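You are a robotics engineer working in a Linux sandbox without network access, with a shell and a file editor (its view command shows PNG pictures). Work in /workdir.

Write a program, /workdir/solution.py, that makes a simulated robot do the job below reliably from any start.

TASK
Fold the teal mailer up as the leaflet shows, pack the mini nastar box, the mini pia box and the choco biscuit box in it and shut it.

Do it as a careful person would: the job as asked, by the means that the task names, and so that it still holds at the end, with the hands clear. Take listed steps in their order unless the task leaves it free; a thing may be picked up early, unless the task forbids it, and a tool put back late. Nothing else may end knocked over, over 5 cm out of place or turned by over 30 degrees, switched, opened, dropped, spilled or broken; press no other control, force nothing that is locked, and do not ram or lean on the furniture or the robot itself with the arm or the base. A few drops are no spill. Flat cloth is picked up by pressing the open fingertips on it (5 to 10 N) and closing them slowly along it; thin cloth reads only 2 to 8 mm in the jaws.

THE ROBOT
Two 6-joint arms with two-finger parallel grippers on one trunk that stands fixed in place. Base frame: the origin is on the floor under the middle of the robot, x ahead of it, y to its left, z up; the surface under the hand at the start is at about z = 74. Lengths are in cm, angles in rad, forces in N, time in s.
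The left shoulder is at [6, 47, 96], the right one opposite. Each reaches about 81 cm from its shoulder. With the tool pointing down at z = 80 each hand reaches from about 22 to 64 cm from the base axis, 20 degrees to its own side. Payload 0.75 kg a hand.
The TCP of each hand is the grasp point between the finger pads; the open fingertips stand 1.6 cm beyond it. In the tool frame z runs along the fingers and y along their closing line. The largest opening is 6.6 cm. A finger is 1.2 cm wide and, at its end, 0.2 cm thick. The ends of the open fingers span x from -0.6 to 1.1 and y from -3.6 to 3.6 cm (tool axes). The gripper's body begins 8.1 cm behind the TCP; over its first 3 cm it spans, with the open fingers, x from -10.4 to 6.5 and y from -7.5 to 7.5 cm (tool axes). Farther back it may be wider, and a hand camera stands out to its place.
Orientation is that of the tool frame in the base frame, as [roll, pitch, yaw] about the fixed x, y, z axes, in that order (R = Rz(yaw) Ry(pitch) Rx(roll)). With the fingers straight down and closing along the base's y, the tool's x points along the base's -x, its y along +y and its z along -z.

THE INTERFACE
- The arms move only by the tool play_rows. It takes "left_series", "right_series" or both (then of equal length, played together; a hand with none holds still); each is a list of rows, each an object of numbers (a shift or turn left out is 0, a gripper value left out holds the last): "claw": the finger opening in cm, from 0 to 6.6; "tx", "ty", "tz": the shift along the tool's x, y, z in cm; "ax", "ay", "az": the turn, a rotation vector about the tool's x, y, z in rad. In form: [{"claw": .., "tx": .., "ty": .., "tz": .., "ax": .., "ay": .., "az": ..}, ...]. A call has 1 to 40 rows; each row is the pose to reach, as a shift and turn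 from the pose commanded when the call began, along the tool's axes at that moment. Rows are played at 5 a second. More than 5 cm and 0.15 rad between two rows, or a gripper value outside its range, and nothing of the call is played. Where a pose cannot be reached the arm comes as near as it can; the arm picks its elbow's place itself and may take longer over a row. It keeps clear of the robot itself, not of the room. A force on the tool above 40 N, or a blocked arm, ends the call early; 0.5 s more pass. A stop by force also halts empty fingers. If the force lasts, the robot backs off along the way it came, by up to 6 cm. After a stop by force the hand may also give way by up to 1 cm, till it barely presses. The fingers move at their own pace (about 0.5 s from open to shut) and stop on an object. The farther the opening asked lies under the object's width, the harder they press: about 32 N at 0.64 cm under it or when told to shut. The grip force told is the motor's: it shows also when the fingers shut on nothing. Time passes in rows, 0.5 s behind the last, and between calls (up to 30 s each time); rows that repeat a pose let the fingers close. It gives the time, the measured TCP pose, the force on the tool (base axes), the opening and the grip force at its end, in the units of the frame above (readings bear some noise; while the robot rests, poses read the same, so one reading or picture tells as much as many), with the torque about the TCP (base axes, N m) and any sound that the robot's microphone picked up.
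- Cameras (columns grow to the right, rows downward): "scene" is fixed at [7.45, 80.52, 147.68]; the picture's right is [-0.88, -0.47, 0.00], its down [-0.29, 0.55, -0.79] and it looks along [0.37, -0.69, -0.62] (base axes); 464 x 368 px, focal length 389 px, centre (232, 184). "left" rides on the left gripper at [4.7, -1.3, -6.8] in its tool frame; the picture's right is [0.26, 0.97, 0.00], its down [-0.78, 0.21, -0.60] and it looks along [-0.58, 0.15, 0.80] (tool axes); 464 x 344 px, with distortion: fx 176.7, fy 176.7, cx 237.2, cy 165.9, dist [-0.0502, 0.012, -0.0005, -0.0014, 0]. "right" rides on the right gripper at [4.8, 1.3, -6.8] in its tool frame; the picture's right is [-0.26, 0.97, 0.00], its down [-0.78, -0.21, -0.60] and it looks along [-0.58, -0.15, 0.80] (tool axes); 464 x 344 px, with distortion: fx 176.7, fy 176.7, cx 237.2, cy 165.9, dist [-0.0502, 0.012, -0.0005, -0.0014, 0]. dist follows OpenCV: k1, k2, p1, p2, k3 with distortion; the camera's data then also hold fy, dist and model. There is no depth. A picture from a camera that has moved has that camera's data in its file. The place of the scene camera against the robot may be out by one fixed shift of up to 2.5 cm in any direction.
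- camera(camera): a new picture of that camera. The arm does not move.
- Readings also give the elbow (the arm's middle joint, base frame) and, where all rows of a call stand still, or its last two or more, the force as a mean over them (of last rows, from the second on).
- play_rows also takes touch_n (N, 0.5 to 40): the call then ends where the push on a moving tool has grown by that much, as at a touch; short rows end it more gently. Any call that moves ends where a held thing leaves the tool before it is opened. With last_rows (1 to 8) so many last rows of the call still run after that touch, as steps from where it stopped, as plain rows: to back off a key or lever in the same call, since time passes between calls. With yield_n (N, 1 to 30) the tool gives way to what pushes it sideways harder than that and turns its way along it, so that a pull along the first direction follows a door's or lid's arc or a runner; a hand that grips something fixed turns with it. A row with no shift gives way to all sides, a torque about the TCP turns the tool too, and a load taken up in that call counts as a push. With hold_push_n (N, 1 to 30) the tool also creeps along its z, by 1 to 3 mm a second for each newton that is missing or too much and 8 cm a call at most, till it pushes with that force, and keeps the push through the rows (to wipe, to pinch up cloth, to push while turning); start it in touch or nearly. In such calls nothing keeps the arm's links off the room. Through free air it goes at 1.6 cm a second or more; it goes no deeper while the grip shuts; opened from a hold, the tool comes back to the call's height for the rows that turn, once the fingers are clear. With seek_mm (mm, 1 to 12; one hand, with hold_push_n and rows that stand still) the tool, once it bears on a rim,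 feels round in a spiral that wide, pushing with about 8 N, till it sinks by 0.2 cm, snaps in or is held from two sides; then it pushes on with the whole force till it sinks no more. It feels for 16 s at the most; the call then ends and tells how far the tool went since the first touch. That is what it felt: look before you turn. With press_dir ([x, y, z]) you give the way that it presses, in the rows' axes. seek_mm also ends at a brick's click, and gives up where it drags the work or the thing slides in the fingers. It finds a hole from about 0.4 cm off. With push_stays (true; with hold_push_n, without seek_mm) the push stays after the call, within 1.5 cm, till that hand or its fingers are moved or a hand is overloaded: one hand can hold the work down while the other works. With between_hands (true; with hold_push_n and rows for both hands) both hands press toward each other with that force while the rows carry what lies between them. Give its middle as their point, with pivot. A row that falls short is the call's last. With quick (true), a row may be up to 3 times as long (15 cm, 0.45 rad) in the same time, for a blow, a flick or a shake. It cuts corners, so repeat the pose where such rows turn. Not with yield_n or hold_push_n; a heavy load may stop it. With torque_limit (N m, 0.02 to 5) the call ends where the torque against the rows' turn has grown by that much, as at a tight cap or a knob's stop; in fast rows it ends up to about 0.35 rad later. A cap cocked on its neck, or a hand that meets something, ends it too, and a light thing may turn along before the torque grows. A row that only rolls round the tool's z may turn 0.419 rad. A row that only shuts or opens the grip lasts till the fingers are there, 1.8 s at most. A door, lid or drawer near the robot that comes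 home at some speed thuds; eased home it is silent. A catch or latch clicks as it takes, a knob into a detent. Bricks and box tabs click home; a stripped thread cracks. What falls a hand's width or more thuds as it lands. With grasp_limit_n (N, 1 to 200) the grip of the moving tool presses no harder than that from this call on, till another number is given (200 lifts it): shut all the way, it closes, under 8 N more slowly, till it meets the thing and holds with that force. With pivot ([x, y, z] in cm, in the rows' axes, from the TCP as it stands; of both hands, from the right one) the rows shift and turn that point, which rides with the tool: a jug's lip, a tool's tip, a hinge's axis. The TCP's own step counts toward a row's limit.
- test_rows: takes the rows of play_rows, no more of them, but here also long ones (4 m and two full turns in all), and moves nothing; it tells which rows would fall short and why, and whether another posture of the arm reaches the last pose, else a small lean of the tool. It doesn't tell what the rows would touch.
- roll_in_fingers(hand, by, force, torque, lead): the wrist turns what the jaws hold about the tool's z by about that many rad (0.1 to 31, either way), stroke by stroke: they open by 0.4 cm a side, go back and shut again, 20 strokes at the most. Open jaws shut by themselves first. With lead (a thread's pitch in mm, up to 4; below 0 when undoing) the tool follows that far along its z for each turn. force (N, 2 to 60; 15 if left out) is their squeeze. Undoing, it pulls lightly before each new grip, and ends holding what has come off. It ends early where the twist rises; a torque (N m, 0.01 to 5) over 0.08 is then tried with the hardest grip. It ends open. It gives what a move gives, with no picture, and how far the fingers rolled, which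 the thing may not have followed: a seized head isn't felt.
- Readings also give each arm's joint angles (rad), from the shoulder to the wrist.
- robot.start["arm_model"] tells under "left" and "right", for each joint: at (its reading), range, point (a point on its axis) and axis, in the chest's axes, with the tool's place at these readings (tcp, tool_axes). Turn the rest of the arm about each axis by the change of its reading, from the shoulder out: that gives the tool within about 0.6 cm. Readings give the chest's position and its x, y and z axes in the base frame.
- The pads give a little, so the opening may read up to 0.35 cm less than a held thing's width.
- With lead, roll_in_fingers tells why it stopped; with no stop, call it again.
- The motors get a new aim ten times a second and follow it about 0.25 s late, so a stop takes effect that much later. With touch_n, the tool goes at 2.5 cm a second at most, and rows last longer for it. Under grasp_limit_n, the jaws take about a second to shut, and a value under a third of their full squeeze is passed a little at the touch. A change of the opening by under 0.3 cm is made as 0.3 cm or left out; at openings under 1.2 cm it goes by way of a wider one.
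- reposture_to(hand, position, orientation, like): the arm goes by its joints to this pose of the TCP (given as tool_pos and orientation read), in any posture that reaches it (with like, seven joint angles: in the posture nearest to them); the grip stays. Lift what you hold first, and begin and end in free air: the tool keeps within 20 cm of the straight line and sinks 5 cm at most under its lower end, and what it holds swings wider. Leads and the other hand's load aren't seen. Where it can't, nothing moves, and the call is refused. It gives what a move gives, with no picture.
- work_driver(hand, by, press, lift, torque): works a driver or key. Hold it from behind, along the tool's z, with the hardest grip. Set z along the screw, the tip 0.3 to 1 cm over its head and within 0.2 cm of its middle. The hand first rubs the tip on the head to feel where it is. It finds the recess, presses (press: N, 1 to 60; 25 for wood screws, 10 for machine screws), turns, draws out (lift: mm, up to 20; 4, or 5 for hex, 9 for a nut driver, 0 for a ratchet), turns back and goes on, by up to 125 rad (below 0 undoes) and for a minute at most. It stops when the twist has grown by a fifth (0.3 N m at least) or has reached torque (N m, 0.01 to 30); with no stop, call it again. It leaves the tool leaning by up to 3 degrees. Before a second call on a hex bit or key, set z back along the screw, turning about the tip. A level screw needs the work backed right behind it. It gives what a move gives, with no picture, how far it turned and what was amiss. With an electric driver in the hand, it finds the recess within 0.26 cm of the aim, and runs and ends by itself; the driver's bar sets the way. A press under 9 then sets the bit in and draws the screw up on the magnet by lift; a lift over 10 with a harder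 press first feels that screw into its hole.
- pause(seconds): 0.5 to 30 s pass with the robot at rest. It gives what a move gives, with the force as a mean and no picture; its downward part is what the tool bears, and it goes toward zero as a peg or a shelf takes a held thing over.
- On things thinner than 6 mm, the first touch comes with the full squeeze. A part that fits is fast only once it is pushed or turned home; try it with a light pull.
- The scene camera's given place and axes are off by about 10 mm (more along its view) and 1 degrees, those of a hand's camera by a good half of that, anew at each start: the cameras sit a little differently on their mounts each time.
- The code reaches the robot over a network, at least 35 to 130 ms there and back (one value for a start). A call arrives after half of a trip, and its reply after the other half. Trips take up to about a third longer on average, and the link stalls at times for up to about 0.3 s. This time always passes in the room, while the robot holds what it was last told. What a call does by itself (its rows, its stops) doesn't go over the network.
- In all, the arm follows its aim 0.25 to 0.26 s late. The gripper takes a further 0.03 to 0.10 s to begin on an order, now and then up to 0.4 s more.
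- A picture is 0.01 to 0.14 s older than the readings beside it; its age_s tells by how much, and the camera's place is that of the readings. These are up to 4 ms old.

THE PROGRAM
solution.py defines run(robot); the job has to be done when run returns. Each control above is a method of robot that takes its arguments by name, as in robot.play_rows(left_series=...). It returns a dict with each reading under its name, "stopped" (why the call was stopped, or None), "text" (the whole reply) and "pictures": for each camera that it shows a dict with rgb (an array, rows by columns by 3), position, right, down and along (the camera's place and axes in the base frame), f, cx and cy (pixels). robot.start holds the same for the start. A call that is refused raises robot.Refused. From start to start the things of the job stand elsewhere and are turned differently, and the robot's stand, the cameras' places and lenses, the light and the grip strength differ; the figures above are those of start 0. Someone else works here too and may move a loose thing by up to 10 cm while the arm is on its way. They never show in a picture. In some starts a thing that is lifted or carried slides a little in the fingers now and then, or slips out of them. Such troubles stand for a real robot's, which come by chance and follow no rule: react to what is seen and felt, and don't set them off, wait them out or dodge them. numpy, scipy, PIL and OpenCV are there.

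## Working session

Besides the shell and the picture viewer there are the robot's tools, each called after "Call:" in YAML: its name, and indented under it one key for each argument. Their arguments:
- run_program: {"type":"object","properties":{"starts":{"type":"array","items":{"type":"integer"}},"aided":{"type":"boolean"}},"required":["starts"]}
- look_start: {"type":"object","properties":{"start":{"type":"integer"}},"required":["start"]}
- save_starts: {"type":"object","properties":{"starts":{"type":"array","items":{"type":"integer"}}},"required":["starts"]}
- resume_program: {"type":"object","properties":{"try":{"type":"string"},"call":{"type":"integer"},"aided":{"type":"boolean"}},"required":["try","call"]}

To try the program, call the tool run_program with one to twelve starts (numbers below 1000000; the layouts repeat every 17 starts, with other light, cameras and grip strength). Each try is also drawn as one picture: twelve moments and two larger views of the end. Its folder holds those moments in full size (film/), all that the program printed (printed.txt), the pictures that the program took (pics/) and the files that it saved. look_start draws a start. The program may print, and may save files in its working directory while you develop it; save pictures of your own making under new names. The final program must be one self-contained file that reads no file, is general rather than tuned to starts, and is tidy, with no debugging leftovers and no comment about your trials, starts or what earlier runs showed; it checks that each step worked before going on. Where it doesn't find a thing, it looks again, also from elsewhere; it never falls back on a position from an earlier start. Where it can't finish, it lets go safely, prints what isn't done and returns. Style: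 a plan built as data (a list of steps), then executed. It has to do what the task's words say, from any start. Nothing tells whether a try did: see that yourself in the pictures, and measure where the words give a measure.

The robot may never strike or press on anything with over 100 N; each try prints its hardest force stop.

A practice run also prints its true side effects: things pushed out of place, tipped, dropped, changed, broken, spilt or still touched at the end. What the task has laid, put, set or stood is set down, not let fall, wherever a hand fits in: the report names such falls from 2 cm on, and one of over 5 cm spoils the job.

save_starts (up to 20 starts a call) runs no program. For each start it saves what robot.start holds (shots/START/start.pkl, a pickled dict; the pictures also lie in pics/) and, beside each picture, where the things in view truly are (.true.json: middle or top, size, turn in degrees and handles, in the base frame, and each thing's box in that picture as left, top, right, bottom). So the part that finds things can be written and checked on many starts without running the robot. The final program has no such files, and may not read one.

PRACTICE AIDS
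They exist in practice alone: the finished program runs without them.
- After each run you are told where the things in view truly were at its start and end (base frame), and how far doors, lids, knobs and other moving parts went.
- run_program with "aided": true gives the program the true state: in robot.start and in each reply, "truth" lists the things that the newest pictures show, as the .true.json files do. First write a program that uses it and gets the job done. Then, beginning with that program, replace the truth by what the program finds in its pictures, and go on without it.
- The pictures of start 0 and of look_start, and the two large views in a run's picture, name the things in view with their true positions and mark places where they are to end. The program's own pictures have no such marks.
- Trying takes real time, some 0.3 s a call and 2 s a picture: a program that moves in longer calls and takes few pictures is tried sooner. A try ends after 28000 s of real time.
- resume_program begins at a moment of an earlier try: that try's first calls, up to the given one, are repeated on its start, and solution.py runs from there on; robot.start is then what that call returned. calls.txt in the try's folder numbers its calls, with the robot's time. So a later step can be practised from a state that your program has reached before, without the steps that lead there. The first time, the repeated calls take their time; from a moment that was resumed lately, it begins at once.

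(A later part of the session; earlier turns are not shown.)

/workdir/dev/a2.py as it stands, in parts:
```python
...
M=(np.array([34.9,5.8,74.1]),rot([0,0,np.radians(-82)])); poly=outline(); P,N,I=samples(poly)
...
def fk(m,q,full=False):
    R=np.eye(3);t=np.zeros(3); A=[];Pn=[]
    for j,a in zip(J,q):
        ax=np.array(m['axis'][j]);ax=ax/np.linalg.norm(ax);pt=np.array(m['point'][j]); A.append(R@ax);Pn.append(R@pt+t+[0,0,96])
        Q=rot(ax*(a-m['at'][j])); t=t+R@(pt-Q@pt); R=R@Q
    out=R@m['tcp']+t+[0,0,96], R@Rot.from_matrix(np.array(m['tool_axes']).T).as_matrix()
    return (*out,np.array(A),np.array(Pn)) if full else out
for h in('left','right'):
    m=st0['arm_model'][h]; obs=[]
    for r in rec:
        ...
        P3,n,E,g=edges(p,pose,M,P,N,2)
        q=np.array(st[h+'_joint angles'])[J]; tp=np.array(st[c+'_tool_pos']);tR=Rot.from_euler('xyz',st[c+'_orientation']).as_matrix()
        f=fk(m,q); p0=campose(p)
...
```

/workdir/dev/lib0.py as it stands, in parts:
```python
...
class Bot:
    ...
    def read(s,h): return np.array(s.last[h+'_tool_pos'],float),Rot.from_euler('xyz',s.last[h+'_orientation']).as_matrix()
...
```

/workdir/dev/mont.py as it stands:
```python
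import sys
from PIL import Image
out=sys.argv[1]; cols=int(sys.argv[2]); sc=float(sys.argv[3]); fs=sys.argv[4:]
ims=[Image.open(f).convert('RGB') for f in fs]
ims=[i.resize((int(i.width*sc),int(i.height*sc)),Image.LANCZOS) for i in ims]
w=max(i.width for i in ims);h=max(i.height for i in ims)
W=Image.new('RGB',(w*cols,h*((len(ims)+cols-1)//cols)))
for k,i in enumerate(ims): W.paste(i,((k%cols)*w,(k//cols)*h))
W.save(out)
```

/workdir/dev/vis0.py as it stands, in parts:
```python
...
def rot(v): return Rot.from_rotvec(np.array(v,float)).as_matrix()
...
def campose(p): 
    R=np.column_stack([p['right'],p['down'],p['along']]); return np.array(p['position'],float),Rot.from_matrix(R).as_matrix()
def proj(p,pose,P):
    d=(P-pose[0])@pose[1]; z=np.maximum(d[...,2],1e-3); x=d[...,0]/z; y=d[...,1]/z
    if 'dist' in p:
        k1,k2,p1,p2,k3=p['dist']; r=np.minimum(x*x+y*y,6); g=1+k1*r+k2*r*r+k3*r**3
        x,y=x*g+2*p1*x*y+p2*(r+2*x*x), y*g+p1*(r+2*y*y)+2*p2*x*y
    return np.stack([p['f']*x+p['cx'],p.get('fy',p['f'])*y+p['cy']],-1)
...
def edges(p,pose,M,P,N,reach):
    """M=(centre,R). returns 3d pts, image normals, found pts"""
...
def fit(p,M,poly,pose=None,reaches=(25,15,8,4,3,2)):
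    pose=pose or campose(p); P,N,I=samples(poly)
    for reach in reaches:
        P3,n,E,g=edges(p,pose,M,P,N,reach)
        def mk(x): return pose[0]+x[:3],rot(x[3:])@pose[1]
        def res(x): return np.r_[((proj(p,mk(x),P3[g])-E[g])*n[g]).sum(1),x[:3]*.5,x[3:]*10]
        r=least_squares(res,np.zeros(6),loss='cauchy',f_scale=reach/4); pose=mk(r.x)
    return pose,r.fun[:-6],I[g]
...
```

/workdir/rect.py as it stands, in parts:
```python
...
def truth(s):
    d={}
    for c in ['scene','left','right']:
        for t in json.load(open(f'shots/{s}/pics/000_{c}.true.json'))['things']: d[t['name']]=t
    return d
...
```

View /workdir/r.png

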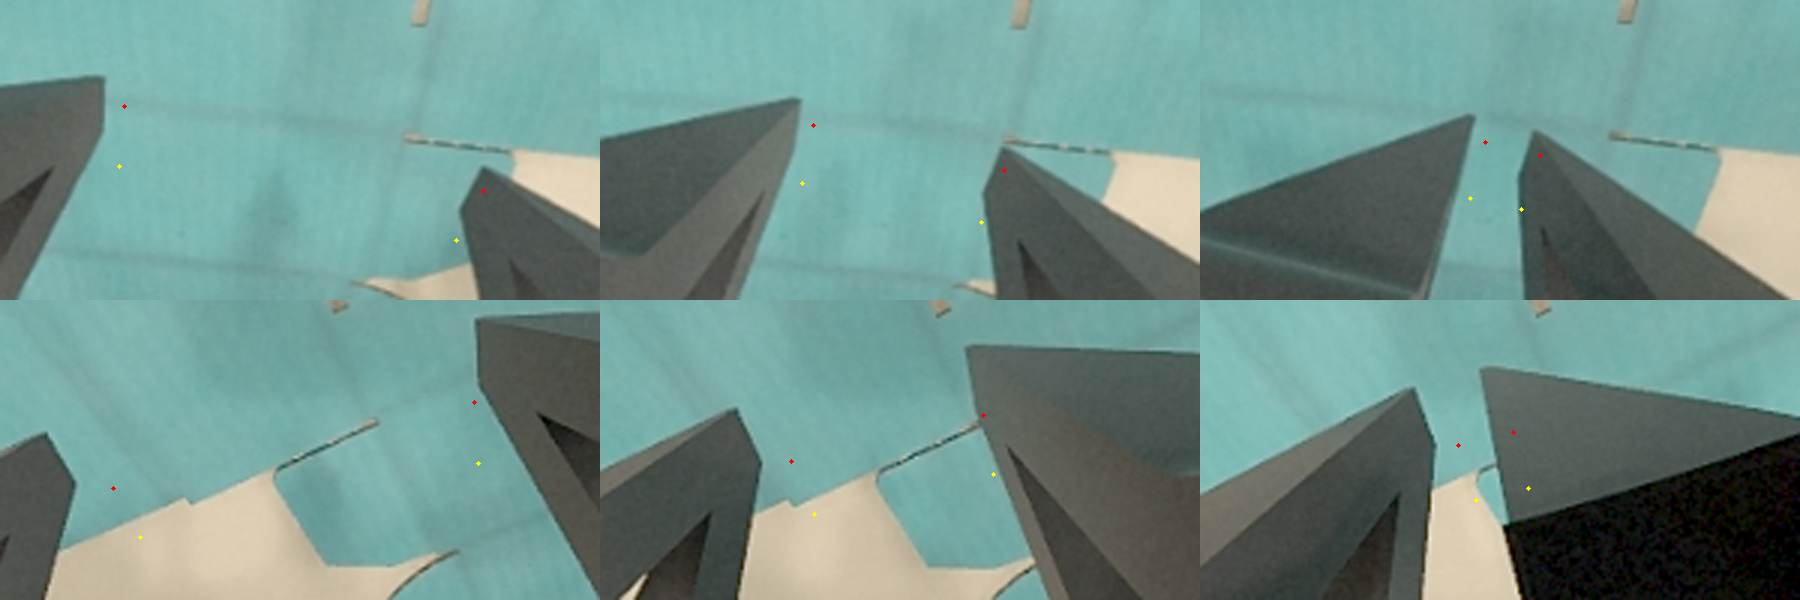

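```bash
cd /workdir/dev; cat > a5.py <<'E'
from vis0 import *
exec(open('a2.py').read().split('for h in')[0])
TIP={'left':[(6.61,-1,1,104,77),(6.61,-1,-1,104,131),(6.61,1,1,483,167),(6.61,1,-1,460,210),(3.49,-1,1,200,99),(3.49,-1,-1,194,152),(3.49,1,1,402,147),(3.49,1,-1,383,194),(1.01,-1,1,274,116),(1.01,1,1,334,130),(1.01,1,-1,318,178)],
'right':[(6.61,-1,1,46,133),(6.61,-1,-1,75,184),(6.61,1,1,476,19),(6.61,1,-1,479,85),(3.49,-1,1,136,109),(3.49,-1,-1,161,163),(3.49,1,1,366,46),(1.01,-1,1,213,88),(1.01,-1,-1,235,146),(1.01,1,1,281,68)]}
OBS={}
for h in('left','right'):
    obs=[]
    for r in rec:
        if r[0]!='pic' or r[1]!=h: continue
        c,p,st=r[1:4]; pose,res,_=fit(p,M,poly)
        P3,n,E,g=edges(p,pose,M,P,N,2)
        q=np.array(st[h+'_joint angles'])[J]; tp=np.array(st[c+'_tool_pos']);tR=Rot.from_euler('xyz',st[c+'_orientation']).as_matrix()
        obs.append((p,P3[g],n[g],E[g],q,tp,tR,pose))
    OBS[h]=obs[:15]
def model(h,x,o,gl):
    m=st0['arm_model'][h]
    p,P3,n,E,q,tp,tR,_=o; f=fk(m,q,True); A,Pn=f[2:]
    com=f[0]-f[1][:,2]*13; tau=np.cross(com-Pn,[0,0,-1.]); tau=(tau*A).sum(1)/10
    dq=x[:6]+gl[8:14]*tau+gl[14:20]*np.tanh(tau*20)
    g=fk(m,q+dq); dR=g[1]@f[1].T; T=(tp+g[0]-f[0],dR@tR); p0=campose(p)
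    cp=tR.T@(p0[0]-tp)+x[6:9]; cR=rot(x[9:12])@tR.T@p0[1]
    return T,(T[0]+T[1]@cp,T[1]@cR),(cp,cR)
for wf,wb,wi in((1e4,1e4,1e3),(100,1e4,1e3),(100,100,1e3),(100,100,.01)):
    def res(X):
        out=[];gl=X[32:]; Mr=rot([0,0,gl[2]])
        for i,h in enumerate(OBS):
            x=X[16*i:16*i+16]; pp=lambda p:dict(p,f=p['f']+x[12],fy=p['fy']+x[12],cx=p['cx']+x[13],cy=p['cy']+x[14],dist=p['dist']+np.r_[x[15]/100,0,0,0,0])
            for o in OBS[h]:
                P3=(o[1]-M[0])@Mr.T+M[0]+[gl[0],gl[1],0]; T,c,mount=model(h,x,o,gl)
                out.append(((proj(pp(o[0]),c,P3)-o[3])*o[2]).sum(1))
            t=np.array(TIP[h]); Q=np.c_[gl[3]+t[:,2]*gl[4],t[:,1]*(t[:,0]/2+gl[5]),gl[6]+0*t[:,0]]
            out.append(3*(proj(pp(o[0]),mount,Q)-(t[:,3:]/3-.5+[140,90])).ravel())
            out+=[x[:6]*20,x[6:9]*1,x[9:12]*50,x[12:]*wi]
        return np.concatenate(out+[gl[:2]*30,gl[2:3]*100,gl[8:14]*wf,gl[14:]*wb])
    X=np.zeros(52);X[36]=.6;X[38]=1.6
    r=least_squares(res,X,loss='soft_l1',f_scale=.5,max_nfev=25); X=r.x; gl=X[32:]
    print('== res',np.median(abs(r.fun)).round(3),r.cost.round(),'M',gl[:2],np.degrees(gl[2]).round(2),'tip',gl[3:7],'flex',np.degrees(gl[8:14]),np.degrees(gl[14:]))
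    for i,h in enumerate(OBS):
        x=X[16*i:16*i+16]; print(h,'dq',np.degrees(x[:6]),'cam',x[6:9],np.degrees(x[9:12]),x[12:], model(h,x,OBS[h][0],gl)[2][0])
E
python3 a5.py; python3 -c "
import pickle,numpy as np
from scipy.spatial.transform import Rotation as Rot
for s in range(8):
    st=pickle.load(open(f'../shots/{s}/start.pkl','rb'))
    for h in('left','right'):
        p=st['pictures'][h];R=Rot.from_euler('xyz',st[h+'_orientation']).as_matrix()
        print((R.T@(p['position']-np.array(st[h+'_tool_pos']))).round(2),(R.T@p['along']).round(2),p['f'],p['cx'],p['cy'],end=' | ')
    print()
"
```

```text
== res 0.686 2395.0 M [ 0.   -0.01] 0.03 tip [0.01 0.6  0.   1.6 ] flex [ 0.    0.1  -0.05 -0.    0.   -0.  ] [ 0.    0.03 -0.    0.01 -0.1  -0.  ]
left dq [-0.22 -1.07  1.2   2.1  -2.52 -2.04] cam [-0.    0.01 -0.  ] [-0.83 -0.46  0.25] [ 0. -0. -0.  0.] [ 4.76 -1.46 -6.71]
right dq [ 0.52  2.04 -1.74 -0.2  -1.79  2.71] cam [-0.02  0.    0.  ] [-0.17 -3.17  0.93] [ 0. -0. -0.  0.] [ 4.68  1.28 -6.76]
== res 0.673 2365.0 M [ 0.   -0.01] 0.04 tip [0.01 0.6  0.   1.6 ] flex [ 0.    0.15 -0.22  0.14  0.83 -0.  ] [-0.    0.04  0.01 -0.   -0.2  -0.  ]
left dq [-0.22 -1.27  1.55  2.11 -2.41 -2.04] cam [-0.    0.01 -0.  ] [-0.84 -0.46  0.23] [ 0. -0. -0.  0.] [ 4.76 -1.46 -6.71]
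right dq [ 0.52  1.84 -1.39 -0.2  -1.71  2.72] cam [-0.02  0.    0.  ] [-0.15 -3.19  0.94] [ 0. -0. -0.  0.] [ 4.68  1.28 -6.76]
== res 0.285 443.0 M [ 0.76 -0.04] 0.47 tip [0.42 0.49 0.05 1.72] flex [-0.    0.02 -0.    0.33  0.85 -0.01] [-0.    0.    0.   -0.01 -0.15 -2.53]
left dq [-0.71 -0.42  0.41  1.94 -2.44 -1.59] cam [-0.14  0.27  0.13] [-0.49 -0.25  0.75] [-0. -0. -0. -0.] [ 4.63 -1.2  -6.58]
right dq [ 0.23  0.34 -0.18 -0.53 -2.94  5.58] cam [-1.16  0.11  0.79] [ 0.24 -0.54 -1.68] [-0. -0.  0.  0.] [ 3.53  1.39 -5.98]
== res 0.287 459.0 M [ 0.76 -0.04] 0.43 tip [0.45 0.53 0.05 1.74] flex [-0.    0.02  0.01  0.36  0.87 -0.01] [ 0.    0.01 -0.02 -0.01 -0.15 -2.28]
left dq [-0.69 -0.36  0.34  1.93 -2.43 -2.11] cam [-0.16  0.25  0.11] [-0.45 -0.25  0.26] [-0.02 -0.08 -0.04 -0.07] [ 4.61 -1.22 -6.6 ]
right dq [ 0.23  0.33 -0.18 -0.52 -2.94  5.23] cam [-1.15  0.12  0.77] [ 0.21 -0.55 -1.32] [0.06 0.02 0.01 0.1 ] [ 3.54  1.4  -5.99]
[ 4.76 -1.46 -6.71] [-0.58  0.15  0.8 ] 176.7 237.2 165.9 | [ 4.72  1.26 -6.82] [-0.58 -0.15  0.8 ] 176.7 237.2 165.9 | 
[ 4.75 -1.45 -6.73] [-0.58  0.15  0.8 ] 176.7 237.2 165.9 | [ 4.69  1.26 -6.78] [-0.58 -0.15  0.8 ] 176.7 237.2 165.9 | 
[ 4.79 -1.44 -6.73] [-0.58  0.15  0.8 ] 176.7 237.2 165.9 | [ 4.71  1.24 -6.78] [-0.58 -0.15  0.8 ] 176.7 237.2 165.9 | 
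[ 4.78 -1.45 -6.73] [-0.58  0.15  0.8 ] 176.7 237.2 165.9 | [ 4.73  1.24 -6.79] [-0.58 -0.15  0.8 ] 176.7 237.2 165.9 | 
[ 4.77 -1.47 -6.73] [-0.58  0.15  0.8 ] 176.7 237.2 165.9 | [ 4.72  1.25 -6.8 ] [-0.58 -0.15  0.8 ] 176.7 237.2 165.9 | 
[ 4.8  -1.44 -6.7 ] [-0.58  0.15  0.8 ] 176.7 237.2 165.9 | [ 4.71  1.23 -6.78] [-0.58 -0.15  0.8 ] 176.7 237.2 165.9 | 
[ 4.77 -1.44 -6.7 ] [-0.58  0.15  0.8 ] 176.7 237.2 165.9 | [ 4.72  1.21 -6.79] [-0.58 -0.15  0.8 ] 176.7 237.2 165.9 | 
[ 4.76 -1.46 -6.73] [-0.58  0.15  0.8 ] 176.7 237.2 165.9 | [ 4.73  1.26 -6.78] [-0.58 -0.15  0.8 ] 176.7 237.2 165.9 | 
```

```bash
cd /workdir; cat > dev/lib1.py <<'E'
import pickle
import numpy as np
import cv2
from scipy.spatial.transform import Rotation as Rot
np.set_printoptions(precision=2,suppress=True,linewidth=200)
HANDS=('left','right'); JOINTS=[0,1,3,4,5,6]
TIP=np.array([.42,0,1.72])
LAG=np.array([4.5,11,8,3,3.5,7])*1e-3
def unit(v):
    v=np.array(v,float); return v/np.linalg.norm(v)
def frame(z,y):
    z=unit(z);y=np.array(y,float);y=unit(y-z*(y@z))
    return np.column_stack([np.cross(y,z),y,z])
def rot(v): return cv2.Rodrigues(np.array(v,float))[0]
def rvec(R): return Rot.from_matrix(R).as_rotvec()
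LOGF=None
def log(*a):
    global LOGF
    if LOGF is None: LOGF=open('log.txt','w')
    print(*a,file=LOGF,flush=True)
class Arm:
    def __init__(s,h,st):
        m=st['arm_model'][h]; s.h=h
        s.at=np.array(m['at'])[JOINTS]; s.rng=np.array(m['range'])[JOINTS]; s.pt=np.array(m['point'])[JOINTS]+[0,0,96]
        s.ax=np.array([unit(m['axis'][j]) for j in JOINTS]); s.tcp=np.array(m['tcp'])+[0,0,96]; s.R0=Rot.from_matrix(np.array(m['tool_axes']).T).as_matrix()
        s.dq=np.zeros(6); s.q=np.array(st[h+'_joint angles'])[JOINTS]; s.aim=s.q.copy(); s.cmd=s.q.copy(); s.lag=np.zeros(6); s.claw=st[h+'_gripper_width']
    def fk(s,q):
        R=np.eye(3);t=np.zeros(3); A=[];P=[]
        for ax,pt,a in zip(s.ax,s.pt,q-s.at):
            A.append(R@ax);P.append(R@pt+t); Q=rot(ax*a); t=t+R@(pt-Q@pt); R=R@Q
        return R@s.tcp+t,R@s.R0,np.array(A),np.array(P)
    def tip(s,q):
        p,R,A,P=s.fk(q+s.dq); return p+R@TIP,R,A,P
    def ik(s,p,R,q):
        q=q.copy()
        for i in range(30):
            p0,R0,A,P=s.tip(q); e=np.r_[p-p0,rvec(R@R0.T)*20]
            if np.abs(e).max()<.003: break
            Jm=np.vstack([np.cross(A,p0-P).T,A.T*20]); d=np.linalg.solve(Jm.T@Jm+.05*np.eye(6),Jm.T@e)
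            q=np.clip(q+d/max(1,np.abs(d).max()/.3),s.rng[:,0]+.02,s.rng[:,1]-.02)
        if np.abs(e).max()>.1: log('   IK MISS',s.h,p,e,q)
        return q
class Bot:
    def __init__(s,robot):
        s.r=robot; s.last=dict(robot.start); s.rec=[]
        st=robot.start if 'arm_model' in robot.start else pickle.load(open('/workdir/shots/5/start.pkl','rb'))
        s.arm={h:Arm(h,st) for h in HANDS}
        s.truth={t['name']:t for t in robot.start.get('truth',[])}
    def read(s,h): return s.arm[h].tip(s.arm[h].q)[:2]
    def aim(s,h): return s.arm[h].tip(s.arm[h].aim)[:2]
    def go(s,speed=3,turn=.12,opts={},hold=0,ff=1,**T):
        T={h:(w if isinstance(w,list) else [w]) for h,w in T.items()}
        K=max(map(len,T.values())); rows={h:[] for h in T}; cur={h:(*s.aim(h),s.arm[h].claw) for h in T}
        for k in range(K):
            nx={h:tuple(c if v is None else v for v,c in zip(w[min(k,len(w)-1)],cur[h])) for h,w in T.items()}
            n=1
            for h in T: n=max(n,np.linalg.norm(np.array(nx[h][0])-cur[h][0])/speed,np.linalg.norm(rvec(cur[h][1].T@nx[h][1]))/turn)
            n=int(np.ceil(n-1e-6))
            for h in T:
                p0,R0,c0=cur[h]; p,R,c=nx[h]; p=np.array(p,float); r=rvec(R0.T@R)
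                rows[h]+=[(p0+(p-p0)*f,R0@rot(r*f),c) for f in np.arange(1,n+1)/n]
                cur[h]=(p,R,c)
        for h in T: rows[h]+=[rows[h][-1]]*hold
        N=len(rows[h])
        for i in range(0,N,40):
            kw={}
            for h in T:
                a=s.arm[h]; p0,R0=a.fk(a.cmd)[:2]; out=[]
                for p,R,c in rows[h][i:i+40]:
                    q=a.ik(p,R,a.aim); a.lag=np.clip(a.lag+3*(q-a.aim),-LAG,LAG); a.aim=q; a.cmd=q+ff*a.lag; a.claw=c
                    p,R=a.fk(a.cmd)[:2]
                    out.append(dict(zip(['tx','ty','tz','ax','ay','az','claw'],map(float,np.r_[R0.T@(p-p0),rvec(R0.T@R),np.clip(c,0,6.6)]))))
                kw[h+'_series']=out
            r=s.r.play_rows(**kw,**opts); s.last=r
            for h in HANDS: s.arm[h].q=np.array(r[h+'_joint angles'])[JOINTS]
            for h in T:
                a=s.arm[h]; p,R=s.aim(h)
                log(f"{r['clock']:.1f} {h[0]} aim",s.local(p),'err',s.local(s.read(h)[0])-s.local(p),'dq',np.round(1000*(a.q-a.aim)).astype(int),'F',np.array(r.get(h+'_mean force',r[h+'_force'])).round(1),'w',r[h+'_gripper_width'],r['stopped'] or '')
                if r['stopped']: a.aim=a.q.copy(); a.cmd=a.q.copy(); a.lag*=0
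            extra=[l for l in r['text'].split('\n') if not l.startswith(('left_','right_','chest','clock','left joints','right joints'))]
            if extra: log('   ',extra)
            s.rec.append(('move',{k:v for k,v in r.items() if k not in('pictures','truth')},{h:(a.aim,a.cmd) for h,a in s.arm.items()}))
            if r['stopped']: return r
        return r
    def local(s,p): return s.MR.T@(p-s.Mc)
    def P(s,u,v,w): return s.Mc+s.MR@[u,v,w]
    def F(s,z,y): return s.MR@frame(z,y)
    def look(s,c,tag=''):
        r=s.r.camera(camera=c); p=r['pictures'][c]
        tr={t['name']:t for t in r.get('truth',[])}; s.truth.update(tr)
        s.rec.append(('pic',c,p,{k:v for k,v in s.last.items() if k not in('pictures','truth')},tr,tag))
        log('  look',c,tag,' '.join(f"{''.join(w[0] for w in n.split()[2:])}={t['now']:.0f}" for n,t in sorted(tr.items()) if 'now' in t and abs(t['now'])>.5), (tr['teal mailer']['centre'],tr['teal mailer']['yaw'],tr['teal mailer']['tilt']) if 'teal mailer' in tr else '')
        return p
    def save(s): pickle.dump(s.rec,open('rec.pkl','wb'))
def sd(a): return np.sin(np.radians(a))
def cd(a): return np.cos(np.radians(a))
def run(robot):
    b=Bot(robot)
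    b.arm['left'].dq=np.radians([-0.71,-0.42,0.41,1.94,-2.44,-1.59]); b.arm['right'].dq=np.radians([0.23,0.34,-0.18,-0.53,-2.94,5.58])
    b.Mc=np.array([35.66,5.76,74.0]); b.MR=rot([0,0,np.radians(-81.5)])
    try: main(b)
    finally: b.save()
E
cat > dev/e2.py <<'E'
def main(b):
    P,F=b.P,b.F
    RL=F([sd(25),0,-cd(25)],[-1,0,0])
    RR=F([-cd(50),0,-sd(50)],[0,0,-1])
    b.go(left=(P(-2,0,10),RL,0),right=(P(15,-8,10),RR,0))
    b.go(left=(P(-2,0,2),RL,0),right=(P(15,-8,2),RR,0))
    for z in(1,.5,0,-.5,-1,-1.5):
        b.go(left=(P(-2,0,z),RL,0),right=(P(15,-8,z),RR,0),hold=2)
    b.look('right'); b.look('left')
    b.go(right=(P(15,-8,-.2),RR,0),hold=2)
    for u in(14,13,12.5,12):
        b.go(right=(P(u,-8,-.2),RR,0),hold=2,speed=.5)
    b.look('right')
    for a in(10,20,30,45,60,75,90):
        b.go(right=(P(8.5+3.6*cd(a),-8,.1+3.6*sd(a)),RR,0),speed=.4); b.look('right',a)
    b.go(right=(P(13,-8,9),RR,0)); b.look('right','free'); b.look('scene')
E
cat dev/lib1.py dev/e2.py > solution.py
```

```text
(no output)
```

Call:
run_program:
  starts: [5]
  aided: true

```text
start 5: the program ran to its end; ended at 33 s after 33 calls; force stops 4, the hardest at 48 N; side effects: post box is still touched; picture: runs/005_start5/film.png
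truly, at the start (base frame, cm): teal mailer middle [34.9, 5.8, 74.1], turned -82.0 degrees; mini nastar box middle [22.4, 25.3, 74.8], turned 104.0 degrees; teal mailer inside top [35.2, 5.9, 74.3], turned -82.0 degrees; mini pia box middle [34.4, -26.7, 74.8], turned 109.0 degrees; choco biscuit box middle [61.8, -10.9, 74.8], turned -160.0 degrees; teal mailer left back ear middle [41.6, 17.5, 74.1], turned to 0.0 degrees (shut 90.0, open 0.0); teal mailer left outer wall middle [33.1, 18.2, 74.1], turned to -0.0 degrees (shut 90.0, open 0.0); teal mailer left wall top middle [32.5, 22.1, 74.1], turned to 0.0 degrees (shut 90.0, open 0.0); teal mailer back wall middle [43.3, 7.0, 74.1], turned to -0.0 degrees (shut 90.0, open 0.0); teal mailer left inner wall middle [32.0, 26.0, 74.1], turned to 0.0 degrees (shut 90.0, open 0.0); teal mailer left lid wing middle [50.0, 18.4, 74.1], turned to 0.0 degrees (shut 90.0, open 0.0); teal mailer left front ear middle [25.0, 15.1, 74.1], turned to -0.0 degrees (shut 90.0, open 0.0); teal mailer right wall top middle [37.2, -10.5, 74.1], turned to 0.0 degrees (shut 90.0, open 0.0); teal mailer right inner wall middle [37.8, -14.4, 74.1], turned to 0.0 degrees (shut 90.0, open 0.0); teal mailer right outer wall middle [36.6, -6.6, 74.1], turned to -0.0 degrees (shut 90.0, open 0.0); teal mailer right front ear middle [28.1, -5.9, 74.1], turned to -0.0 degrees (shut 90.0, open 0.0)
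truly, at the end (base frame, cm): teal mailer middle [35.3, 5.2, 74.2], turned -84.0 degrees; mini nastar box middle [22.4, 25.3, 74.8], turned 104.0 degrees; teal mailer inside top [35.7, 5.2, 74.3], turned -84.0 degrees; mini pia box middle [34.4, -26.7, 74.8], turned 109.0 degrees; choco biscuit box middle [61.8, -10.9, 74.8], turned -160.0 degrees; teal mailer back wall middle [43.9, 6.1, 74.2], turned to -0.0 degrees (shut 90.0, open 0.0); teal mailer front wall middle [26.9, 4.3, 74.2], turned to 0.0 degrees (shut 90.0, open 0.0); teal mailer left outer wall middle [34.0, 17.6, 74.2], turned to -0.0 degrees (shut 90.0, open 0.0); teal mailer right front ear middle [28.2, -6.3, 74.2], turned to -0.0 degrees (shut 90.0, open 0.0); teal mailer left back ear middle [42.5, 16.7, 74.2], turned to 0.0 degrees (shut 90.0, open 0.0); teal mailer left front ear middle [25.8, 14.9, 74.2], turned to 0.0 degrees (shut 90.0, open 0.0); teal mailer right outer wall middle [36.7, -7.2, 74.2], turned to -0.0 degrees (shut 90.0, open 0.0); teal mailer right wall top middle [37.1, -11.2, 74.2], turned to 0.0 degrees (shut 90.0, open 0.0); teal mailer left wall top middle [33.6, 21.6, 74.2], turned to 0.0 degrees (shut 90.0, open 0.0); teal mailer right inner wall middle [37.6, -15.1, 74.2], turned to -0.0 degrees (shut 90.0, open 0.0); teal mailer right back ear middle [44.8, -4.5, 74.2], turned to 0.0 degrees (shut 90.0, open 0.0)
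truly, parts that move: teal mailer left back ear turns from 90 (shut) to 0 (open) degrees: 0 at the start, 0 to 0 on the way, 0 at the end; teal mailer left outer wall turns from 90 (shut) to 0 (open) degrees: -0 at the start, -0 to -0 on the way, -0 at the end; teal mailer left wall top turns from 90 (shut) to 0 (open) degrees: 0 at the start, 0 to 0 on the way, 0 at the end; teal mailer back wall turns from 90 (shut) to 0 (open) degrees: -0 at the start, -0 to -0 on the way, -0 at the end; teal mailer left inner wall turns from 90 (shut) to 0 (open) degrees: 0 at the start, 0 to 0 on the way, 0 at the end; teal mailer left lid wing turns from 90 (shut) to 0 (open) degrees: 0 at the start, 0 to 0 on the way, 0 at the end; teal mailer left front ear turns from 90 (shut) to 0 (open) degrees: -0 at the start, -0 to -0 on the way, 0 at the end; teal mailer right wall top turns from 90 (shut) to 0 (open) degrees: 0 at the start, 0 to 0 on the way, 0 at the end
```

```bash
cd /workdir; cut -c1-200 runs/005_start5/log.txt | head -50; python3 dev/mont.py m.png 4 0.9 $(ls runs/005_start5/pics/*.png | tail -n +4 | head -4)
```

```text
5.7 l aim [-2.  0. 10.] err [ 0.06  0.01 -0.19] dq [  2   8  -9 -11   6  10] F [ 1.3 -1.3  3.1] w 0.0 
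5.7 r aim [15. -8. 10.] err [-0.1   0.09  0.02] dq [ 3  1 -4 -5 -4  4] F [ 6.8  4.1 -4.4] w 0.0 
7.0 l aim [-2. -0.  2.] err [ 0.05  0.   -0.22] dq [  4   6  -3 -14  -6  16] F [ 1.7 -1.2  3.2] w 0.0 
7.0 r aim [15. -8.  2.] err [-0.28  0.19  0.18] dq [  5  -1 -12 -18  -3  17] F [-4.1 -3.6  3.7] w 0.0 
8.2 l aim [-2. -0.  1.] err [-0.07 -0.05 -0.3 ] dq [  4   6  -2 -22  -4  25] F [0.3 0.5 3. ] w 0.0 
8.2 r aim [15. -8.  1.] err [-0.26  0.07  0.08] dq [  5   1 -10 -17  -1  17] F [-4.1 -3.9  3.9] w 0.0 
9.6 l aim [-2.  -0.   0.5] err [ 0.04 -0.1  -0.16] dq [ 4  3 -1 -8 -4  5] F [-0.6  1.6  4.2] w 0.0 
9.6 r aim [15.  -8.   0.5] err [-0.29  0.15  0.15] dq [  5  -1 -12 -18  -2  18] F [-3.9 -3.7  4.1] w 0.0 
10.8 l aim [-2. -0.  0.] err [ 0.15 -0.09  0.26] dq [  4  -5  -3 -15   4  16] F [-5.5  6.9 11.5] w 0.0 
10.8 r aim [15. -8. -0.] err [-0.26  0.09  0.11] dq [  5   0 -11 -20  -2  21] F [-3.7 -3.8  4.4] w 0.0 
12.0 l aim [-2.  -0.  -0.5] err [0.5  0.09 0.82] dq [  2 -13  -8  -2   9  -1] F [-6.4  7.8 15.3] w 0.0 
12.0 r aim [15.  -8.  -0.5] err [-0.36  0.25  0.48] dq [ 1 -6 -8 -5  7 -3] F [ -5.6 -10.2  14.6] w 0.0 
13.2 l aim [-2.  0. -1.] err [0.84 0.21 1.26] dq [  4 -19 -16  -9  13  11] F [-7.2  8.9 19.5] w 0.0 
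13.2 r aim [15. -8. -1.] err [-0.36  0.29  0.97] dq [ -4 -18  -5 -14  17   2] F [ -8.7 -17.4  25.8] w 0.0 
14.2 l aim [-2.   0.  -1.5] err [1.01 0.33 1.87] dq [  4 -32 -16 -18  16  22] F [-6.4  9.6 22.3] w 0.0 stopped in row 3 (right hand): the force on the tool passed its limit at 46 N (the readings are f
14.2 r aim [15.  -8.  -1.5] err [-0.36  0.24  1.48] dq [ -8 -31  -1 -30  27   6] F [-12.  -21.8  34. ] w 0.0 stopped in row 3 (right hand): the force on the tool passed its limit at 46 N (the readings
    ['stops so far: 1, the hardest at 46 N', 'stopped in row 3 (right hand): the force on the tool passed its limit at 46 N (the readings are from after the stop); the commanded pose is now the measur
  look right   ([35.4, 4.9, 74.1], -82.0, 0)
  look left   ([35.4, 4.9, 74.1], -82.0, 0)
15.7 r aim [15.  -8.  -0.2] err [-0.23  0.13  0.24] dq [ 3 -4 -2  8  0 -1] F [ 4.7  4.3 -3.7] w 0.0 
    ['stops so far: 1, the hardest at 46 N']
17.3 r aim [14.  -8.  -0.2] err [0.78 0.15 0.19] dq [-19 -12  13 -20   5  22] F [-10.8 -22.7  21.5] w 0.0 
    ['stops so far: 1, the hardest at 46 N']
18.6 r aim [13.  -8.  -0.2] err [1.67 0.21 0.27] dq [-39 -23  35 -12  11  -5] F [0.6 1.1 0. ] w 0.0 stopped in row 3 (right hand): the force on the tool passed its limit at 48 N (the readings are from
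    ['stops so far: 2, the hardest at 48 N', 'stopped in row 3 (right hand): the force on the tool passed its limit at 48 N (the readings are from after the stop); the commanded pose is now the measur
20.2 r aim [12.5 -8.  -0.2] err [1.92 0.46 0.17] dq [-47 -20  34 -15  11   7] F [ 3.3  3.5 -0.2] w 0.0 stopped in row 5 (right hand): the force on the tool passed its limit at 43 N (the readings are f
    ['stops so far: 3, the hardest at 48 N', 'stopped in row 5 (right hand): the force on the tool passed its limit at 43 N (the readings are from after the stop); the commanded pose is now the measur
22.0 r aim [12.  -8.  -0.2] err [1.96 0.88 0.19] dq [-50 -19  30  -9   5   3] F [ 1.9  2.2 -0.6] w 0.0 stopped in row 6 (right hand): the force on the tool passed its limit at 42 N (the readings are f
    ['stops so far: 4, the hardest at 48 N', 'stopped in row 6 (right hand): the force on the tool passed its limit at 42 N (the readings are from after the stop); the commanded pose is now the measur
  look right   ([35.4, 5.0, 74.1], -82.0, 0)
23.9 r aim [12.05 -8.    0.73] err [ 0.26 -0.16 -0.23] dq [  0   0   5 -10  -6  12] F [-1.3 -0.4 -4.5] w 0.0 
    ['stops so far: 4, the hardest at 48 N']
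  look right 10  ([35.3, 5.2, 74.2], -84.0, 0)
25.1 r aim [11.88 -8.    1.33] err [ 0.23 -0.19 -0.31] dq [ 1  3  5 -5 -5  8] F [-0.8 -2.1 -4.7] w 0.0 
    ['stops so far: 4, the hardest at 48 N']
  look right 20  ([35.3, 5.2, 74.2], -84.0, 0)
26.1 r aim [11.62 -8.    1.9 ] err [ 0.37 -0.14 -0.3 ] dq [-2  1  9  0 -6  0] F [-1.  -2.3 -5.1] w 0.0 
    ['stops so far: 4, the hardest at 48 N']
  look right 30  ([35.3, 5.2, 74.2], -84.0, 0)
27.4 r aim [11.05 -8.    2.65] err [ 0.35 -0.21 -0.3 ] dq [-3  2  7 -8  1  3] F [-0.7 -1.  -5.2] w 0.0 
    ['stops so far: 4, the hardest at 48 N']
  look right 45  ([35.3, 5.2, 74.2], -84.0, 0)
28.8 r aim [10.3  -8.    3.22] err [ 0.28 -0.24 -0.37] dq [-2  4  7  0  1 -4] F [-0.4 -1.3 -5.4] w 0.0 
    ['stops so far: 4, the hardest at 48 N']
  look right 60  ([35.3, 5.2, 74.2], -84.0, 0)
30.1 r aim [ 9.43 -8.    3.58] err [ 0.4  -0.19 -0.36] dq [-3  2  9 -7 -2  7] F [-0.7 -2.5 -4.3] w 0.0 
    ['stops so far: 4, the hardest at 48 N']
  look right 75  ([35.3, 5.2, 74.2], -84.0, 0)
31.4 r aim [ 8.5 -8.   3.7] err [ 0.39 -0.22 -0.23] dq [ -1  -3  10 -12  -3  11] F [-4.7 -6.8  1.9] w 0.0 
    ['stops so far: 4, the hardest at 48 N']
```

View /workdir/m.png

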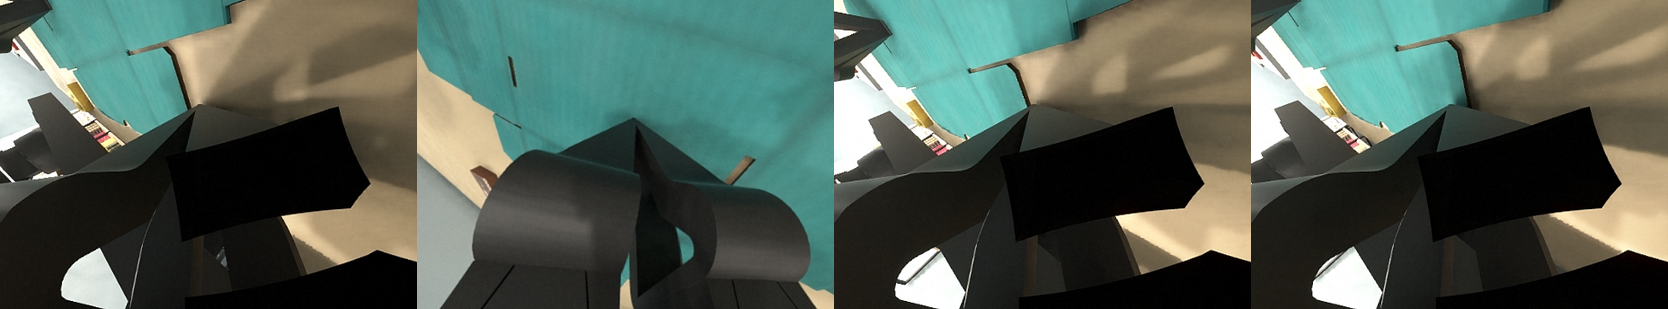

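```bash
cd /workdir; python3 - <<'E'
s=open('dev/lib1.py').read()
s=s.replace("""            if extra: log('   ',extra)""","""            extra=[l[:150] for l in extra if not l.startswith('stops so')]
            if extra: log('   ',extra)""").replace("r['stopped'] or '')","'STOP' if r['stopped'] else '')")
s=s.replace("""    def local(s,p)""","""    def servo(s,h,p,R,c=None,tol=.08,n=4,mask=(1,1,1)):
        a=s.arm[h]
        for i in range(n):
            e=(s.local(p)-s.local(s.read(h)[0]))*mask
            if np.abs(e).max()<tol: break
            s.go(**{h:(s.aim(h)[0]+s.MR@e*.7,R,c)},hold=1)
    def local(s,p)""")
open('dev/lib1.py','w').write(s)
E
cat > dev/e2.py <<'E'
def main(b):
    P,F=b.P,b.F
    RL=F([sd(25),0,-cd(25)],[-1,0,0])
    RR=F([-cd(50),0,-sd(50)],[0,0,-1])
    b.go(left=(P(-2,0,10),RL,0),right=(P(14,-8,10),RR,0))
    b.go(left=(P(-2,0,2),RL,0),right=(P(14,-8,2),RR,0))
    b.go(left=(P(-2,0,.5),RL,0),right=(P(14,-8,.5),RR,0),speed=.5)
    b.go(left=(P(-2.3,0,-.6),RL,0),hold=2)
    b.look('right')
    for u in(13.5,13,12.6,12.3):
        b.servo('right',P(u,-8,.12),RR,n=2)
        b.look('right',u)
    off=b.aim('right')[0]-b.read('right')[0]; log('off',b.MR.T@off)
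    p0=b.local(b.aim('right')[0])
    for a in(10,20,30,45,60,75,90):
        b.go(right=(P(8.5+(p0[0]-8.5)*cd(a),-8,p0[2]+(p0[0]-8.5)*sd(a)),RR,0),speed=.4); b.look('right',a)
    b.go(right=(P(13,-8,9),RR,0)); b.look('right','free'); b.look('scene')
E
cat dev/lib1.py dev/e2.py > solution.py
```

```text
(no output)
```

Call:
run_program:
  starts: [5]
  aided: true

```text
start 5: the program ran to its end; ended at 28 s after 34 calls; force stops 0; side effects: post box is still touched; picture: runs/006_start5/film.png
truly, at the start (base frame, cm): teal mailer middle [34.9, 5.8, 74.1], turned -82.0 degrees; mini nastar box middle [22.4, 25.3, 74.8], turned 104.0 degrees; teal mailer inside top [35.2, 5.9, 74.3], turned -82.0 degrees; mini pia box middle [34.4, -26.7, 74.8], turned 109.0 degrees; choco biscuit box middle [61.8, -10.9, 74.8], turned -160.0 degrees; teal mailer left back ear middle [41.6, 17.5, 74.1], turned to 0.0 degrees (shut 90.0, open 0.0); teal mailer left outer wall middle [33.1, 18.2, 74.1], turned to -0.0 degrees (shut 90.0, open 0.0); teal mailer left wall top middle [32.5, 22.1, 74.1], turned to 0.0 degrees (shut 90.0, open 0.0); teal mailer back wall middle [43.3, 7.0, 74.1], turned to -0.0 degrees (shut 90.0, open 0.0); teal mailer left inner wall middle [32.0, 26.0, 74.1], turned to 0.0 degrees (shut 90.0, open 0.0); teal mailer left lid wing middle [50.0, 18.4, 74.1], turned to 0.0 degrees (shut 90.0, open 0.0); teal mailer left front ear middle [25.0, 15.1, 74.1], turned to -0.0 degrees (shut 90.0, open 0.0); teal mailer right wall top middle [37.2, -10.5, 74.1], turned to 0.0 degrees (shut 90.0, open 0.0); teal mailer right inner wall middle [37.8, -14.4, 74.1], turned to 0.0 degrees (shut 90.0, open 0.0); teal mailer right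 outer wall middle [36.6, -6.6, 74.1], turned to -0.0 degrees (shut 90.0, open 0.0); teal mailer right front ear middle [28.1, -5.9, 74.1], turned to -0.0 degrees (shut 90.0, open 0.0)
truly, at the end (base frame, cm): teal mailer middle [35.3, 5.8, 74.1], turned -85.0 degrees; mini nastar box middle [22.4, 25.3, 74.8], turned 104.0 degrees; teal mailer inside top [35.7, 5.9, 74.3], turned -85.0 degrees; mini pia box middle [34.4, -26.7, 74.8], turned 109.0 degrees; choco biscuit box middle [61.8, -10.9, 74.8], turned -160.0 degrees; teal mailer back wall middle [43.8, 6.6, 74.2], turned to 0.0 degrees (shut 90.0, open 0.0); teal mailer front wall middle [26.8, 5.1, 74.2], turned to 0.0 degrees (shut 90.0, open 0.0); teal mailer left outer wall middle [34.2, 18.3, 74.2], turned to 0.0 degrees (shut 90.0, open 0.0); teal mailer right front ear middle [27.9, -5.5, 74.2], turned to -0.0 degrees (shut 90.0, open 0.0); teal mailer left back ear middle [42.8, 17.2, 74.2], turned to 0.0 degrees (shut 90.0, open 0.0); teal mailer left front ear middle [26.0, 15.7, 74.2], turned to 0.0 degrees (shut 90.0, open 0.0); teal mailer right wall top middle [36.7, -10.6, 74.2], turned to -0.0 degrees (shut 90.0, open 0.0); teal mailer right outer wall middle [36.4, -6.6, 74.2], turned to 0.0 degrees (shut 90.0, open 0.0); teal mailer left wall top middle [33.9, 22.3, 74.2], turned to -0.0 degrees (shut 90.0, open 0.0); teal mailer right inner wall middle [37.1, -14.5, 74.2], turned to -0.0 degrees (shut 90.0, open 0.0); teal mailer right back ear middle [44.6, -4.1, 74.2], turned to 0.0 degrees (shut 90.0, open 0.0)
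truly, parts that move: teal mailer left back ear turns from 90 (shut) to 0 (open) degrees: 0 at the start, 0 to 0 on the way, 0 at the end; teal mailer left outer wall turns from 90 (shut) to 0 (open) degrees: -0 at the start, -0 to -0 on the way, 0 at the end; teal mailer left wall top turns from 90 (shut) to 0 (open) degrees: 0 at the start, 0 to 0 on the way, -0 at the end; teal mailer back wall turns from 90 (shut) to 0 (open) degrees: -0 at the start, -0 to -0 on the way, 0 at the end; teal mailer left inner wall turns from 90 (shut) to 0 (open) degrees: 0 at the start, 0 to 0 on the way, 0 at the end; teal mailer left lid wing turns from 90 (shut) to 0 (open) degrees: 0 at the start, 0 to 0 on the way, 0 at the end; teal mailer left front ear turns from 90 (shut) to 0 (open) degrees: -0 at the start, -0 to -0 on the way, 0 at the end; teal mailer right wall top turns from 90 (shut) to 0 (open) degrees: 0 at the start, 0 to 0 on the way, -0 at the end
```

```bash
cd /workdir; R=$(ls -d runs/* | tail -1); cut -c1-200 $R/log.txt | tail -n +5; python3 dev/mont.py m.png 4 0.9 $(ls $R/pics/*.png | tail -n +6 | head -8)
```

```text
8.4 l aim [-2.   0.   0.5] err [ 0.06 -0.24 -0.13] dq [ 4  3 -3 -5  5  3] F [-3.1  5.2  5.3] w 0.0 
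8.4 r aim [14.  -8.   0.5] err [-0.18 -0.07  0.01] dq [  5   1  -5 -12  -1   8] F [-3.3 -3.6  4.5] w 0.0 
9.6 l aim [-2.3  0.  -0.6] err [ 0.63 -0.12  0.91] dq [  8 -15  -9 -13  11  15] F [-2.7  2.4 15.8] w 0.0 
  look right   ([35.1, 5.6, 74.1], -82.0, 0)
10.8 r aim [13.8  -7.99  0.2 ] err [-0.15  0.09  0.04] dq [ 2  1 -7 -9 -2  9] F [-4.  -3.6  4.5] w 0.0 
11.8 r aim [13.69 -8.06  0.11] err [-0.07  0.13  0.07] dq [  0   0  -6 -12   0   9] F [-3.1 -4.1  5. ] w 0.0 
  look right 13.5  ([35.1, 5.6, 74.1], -82.0, 0)
12.9 r aim [13.25 -8.11  0.07] err [-0.14  0.05  0.01] dq [ 2  2 -3  6  0 -4] F [-3.4 -5.   3.3] w 0.0 
13.9 r aim [13.17 -8.07  0.1 ] err [-0.09  0.08  0.  ] dq [ 1  2 -5 -4  0  8] F [-4.5 -5.7  2.6] w 0.0 
  look right 13  ([35.1, 5.6, 74.1], -82.0, 0)
15.0 r aim [12.84 -8.08  0.11] err [ 0.23  0.31 -0.09] dq [-7  2 -2 -3 -3  5] F [-4.4 -7.3  3.1] w 0.0 
16.0 r aim [12.51 -8.25  0.18] err [ 0.55  0.66 -0.15] dq [-17   3  -4 -12  -3  11] F [-1.1 -7.   3.5] w 0.0 
  look right 12.6  ([35.1, 5.6, 74.1], -82.0, 0)
17.1 r aim [11.98 -8.53  0.24] err [ 1.11  1.16 -0.24] dq [-33   4  -2 -12  -5   7] F [ -0.9 -11.6   5.9] w 0.0 
18.2 r aim [11.43 -8.97  0.32] err [ 0.98  1.22 -0.28] dq [-28   4  -2  -1 -14  10] F [ 2.5 -7.2 -0.5] w 0.0 
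  look right 12.3  ([35.3, 5.8, 74.1], -85.0, 0)
off [-0.98 -1.22  0.28]
19.5 r aim [11.38 -8.    0.83] err [ 0.25  0.35 -0.21] dq [-9  7 -5 -5  0  6] F [-1.1 -0.8 -4.8] w 0.0 
  look right 10  ([35.3, 5.8, 74.1], -85.0, 0)
20.6 r aim [11.25 -8.    1.32] err [-0.05  0.11 -0.09] dq [-1  5 -5  0  1  1] F [ 0.2 -2.2 -4.9] w 0.0 
  look right 20  ([35.3, 5.8, 74.1], -85.0, 0)
21.7 r aim [11.04 -8.    1.79] err [-0.05  0.2  -0.12] dq [-3  7 -7  0  2  0] F [-0.5 -2.  -4.9] w 0.0 
  look right 30  ([35.3, 5.8, 74.1], -85.0, 0)
22.8 r aim [10.57 -8.    2.39] err [ 0.06  0.3  -0.16] dq [ -5   7  -5   9   0 -14] F [-0.3 -1.6 -4.6] w 0.0 
  look right 45  ([35.3, 5.8, 74.1], -85.0, 0)
23.9 r aim [ 9.96 -8.    2.86] err [ 0.15  0.23 -0.17] dq [-4  4 -4 -8 -3  6] F [-0.6 -1.7 -5.3] w 0.0 
  look right 60  ([35.3, 5.8, 74.1], -85.0, 0)
25.0 r aim [ 9.26 -8.    3.15] err [ 0.14  0.11 -0.2 ] dq [-2  4 -1 -2 -3  1] F [-0.8 -2.1 -5.5] w 0.0 
  look right 75  ([35.3, 5.8, 74.1], -85.0, 0)
26.1 r aim [ 8.5  -8.    3.25] err [ 0.05  0.13 -0.06] dq [-1  1 -1  0 -5 -2] F [-3.  -6.2  2.2] w 0.0 
  look right 90  ([35.3, 5.8, 74.1], -85.0, 0)
27.4 r aim [13. -8.  9.] err [-0.1   0.28 -0.07] dq [-1  7 -9 -2 -1  2] F [ 5.1  4.1 -5.7] w 0.0 
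  look right free  ([35.3, 5.8, 74.1], -85.0, 0)
  look scene   ([35.3, 5.8, 74.1], -85.0, 0)
```

View /workdir/m.png

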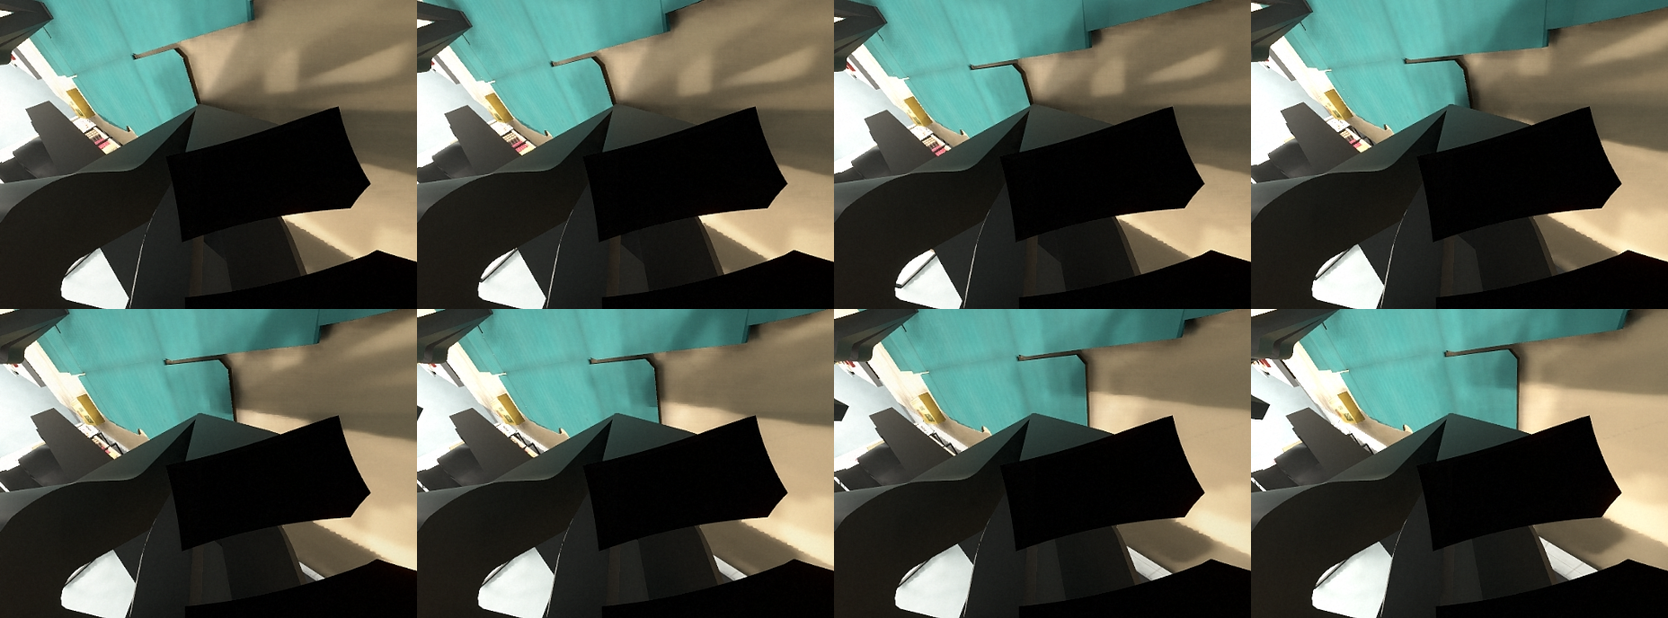

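```bash
cd /workdir; python3 - <<'E'
s=open('dev/lib1.py').read()
s=s.replace("""    def save(s)""","""    def sync(s):
        t=s.truth['teal mailer']; s.Mc=np.array([t['centre'][0]+.76,t['centre'][1]-.04,74.]); s.MR=rot([0,0,np.radians(t['yaw']+.5)])
    def save(s)""")
open('dev/lib1.py','w').write(s)
E
cat > dev/e2.py <<'E'
def main(b):
    P,F=b.P,b.F
    RL=F([sd(25),0,-cd(25)],[0,1,0])
    RR=F([-cd(50),0,-sd(50)],[0,0,-1])
    b.go(left=(P(-2,-6,10),RL,6.6),right=(P(14,-8,10),RR,0))
    b.go(left=(P(-2,-6,2),RL,6.6),right=(P(14,-8,2),RR,0))
    b.go(left=(P(-2,-6,.5),RL,6.6),right=(P(14,-8,.5),RR,0),speed=.5)
    b.go(left=(P(-2.6,-6,-1),RL,6.6),hold=2)
    b.look('right'); b.sync()
    b.servo('right',P(13.4,-8,.12),RR,n=3)
    p0=b.local(b.aim('right')[0])
    for i in range(3):
        p0=p0+[-.45,0,0.02]
        b.go(right=(P(*p0),RR,0),speed=.4); b.look('right')
    for a in(5,10,20,30,45,60,75,90):
        b.go(right=(P(8.5+(p0[0]-8.5)*cd(a),p0[1],p0[2]+(p0[0]-8.5)*sd(a)),RR,0),speed=.4); b.look('right',a)
    b.go(right=(P(13,-8,9),RR,0)); b.look('right','free'); b.look('scene')
E
cat dev/lib1.py dev/e2.py > solution.py
```

```text
(no output)
```

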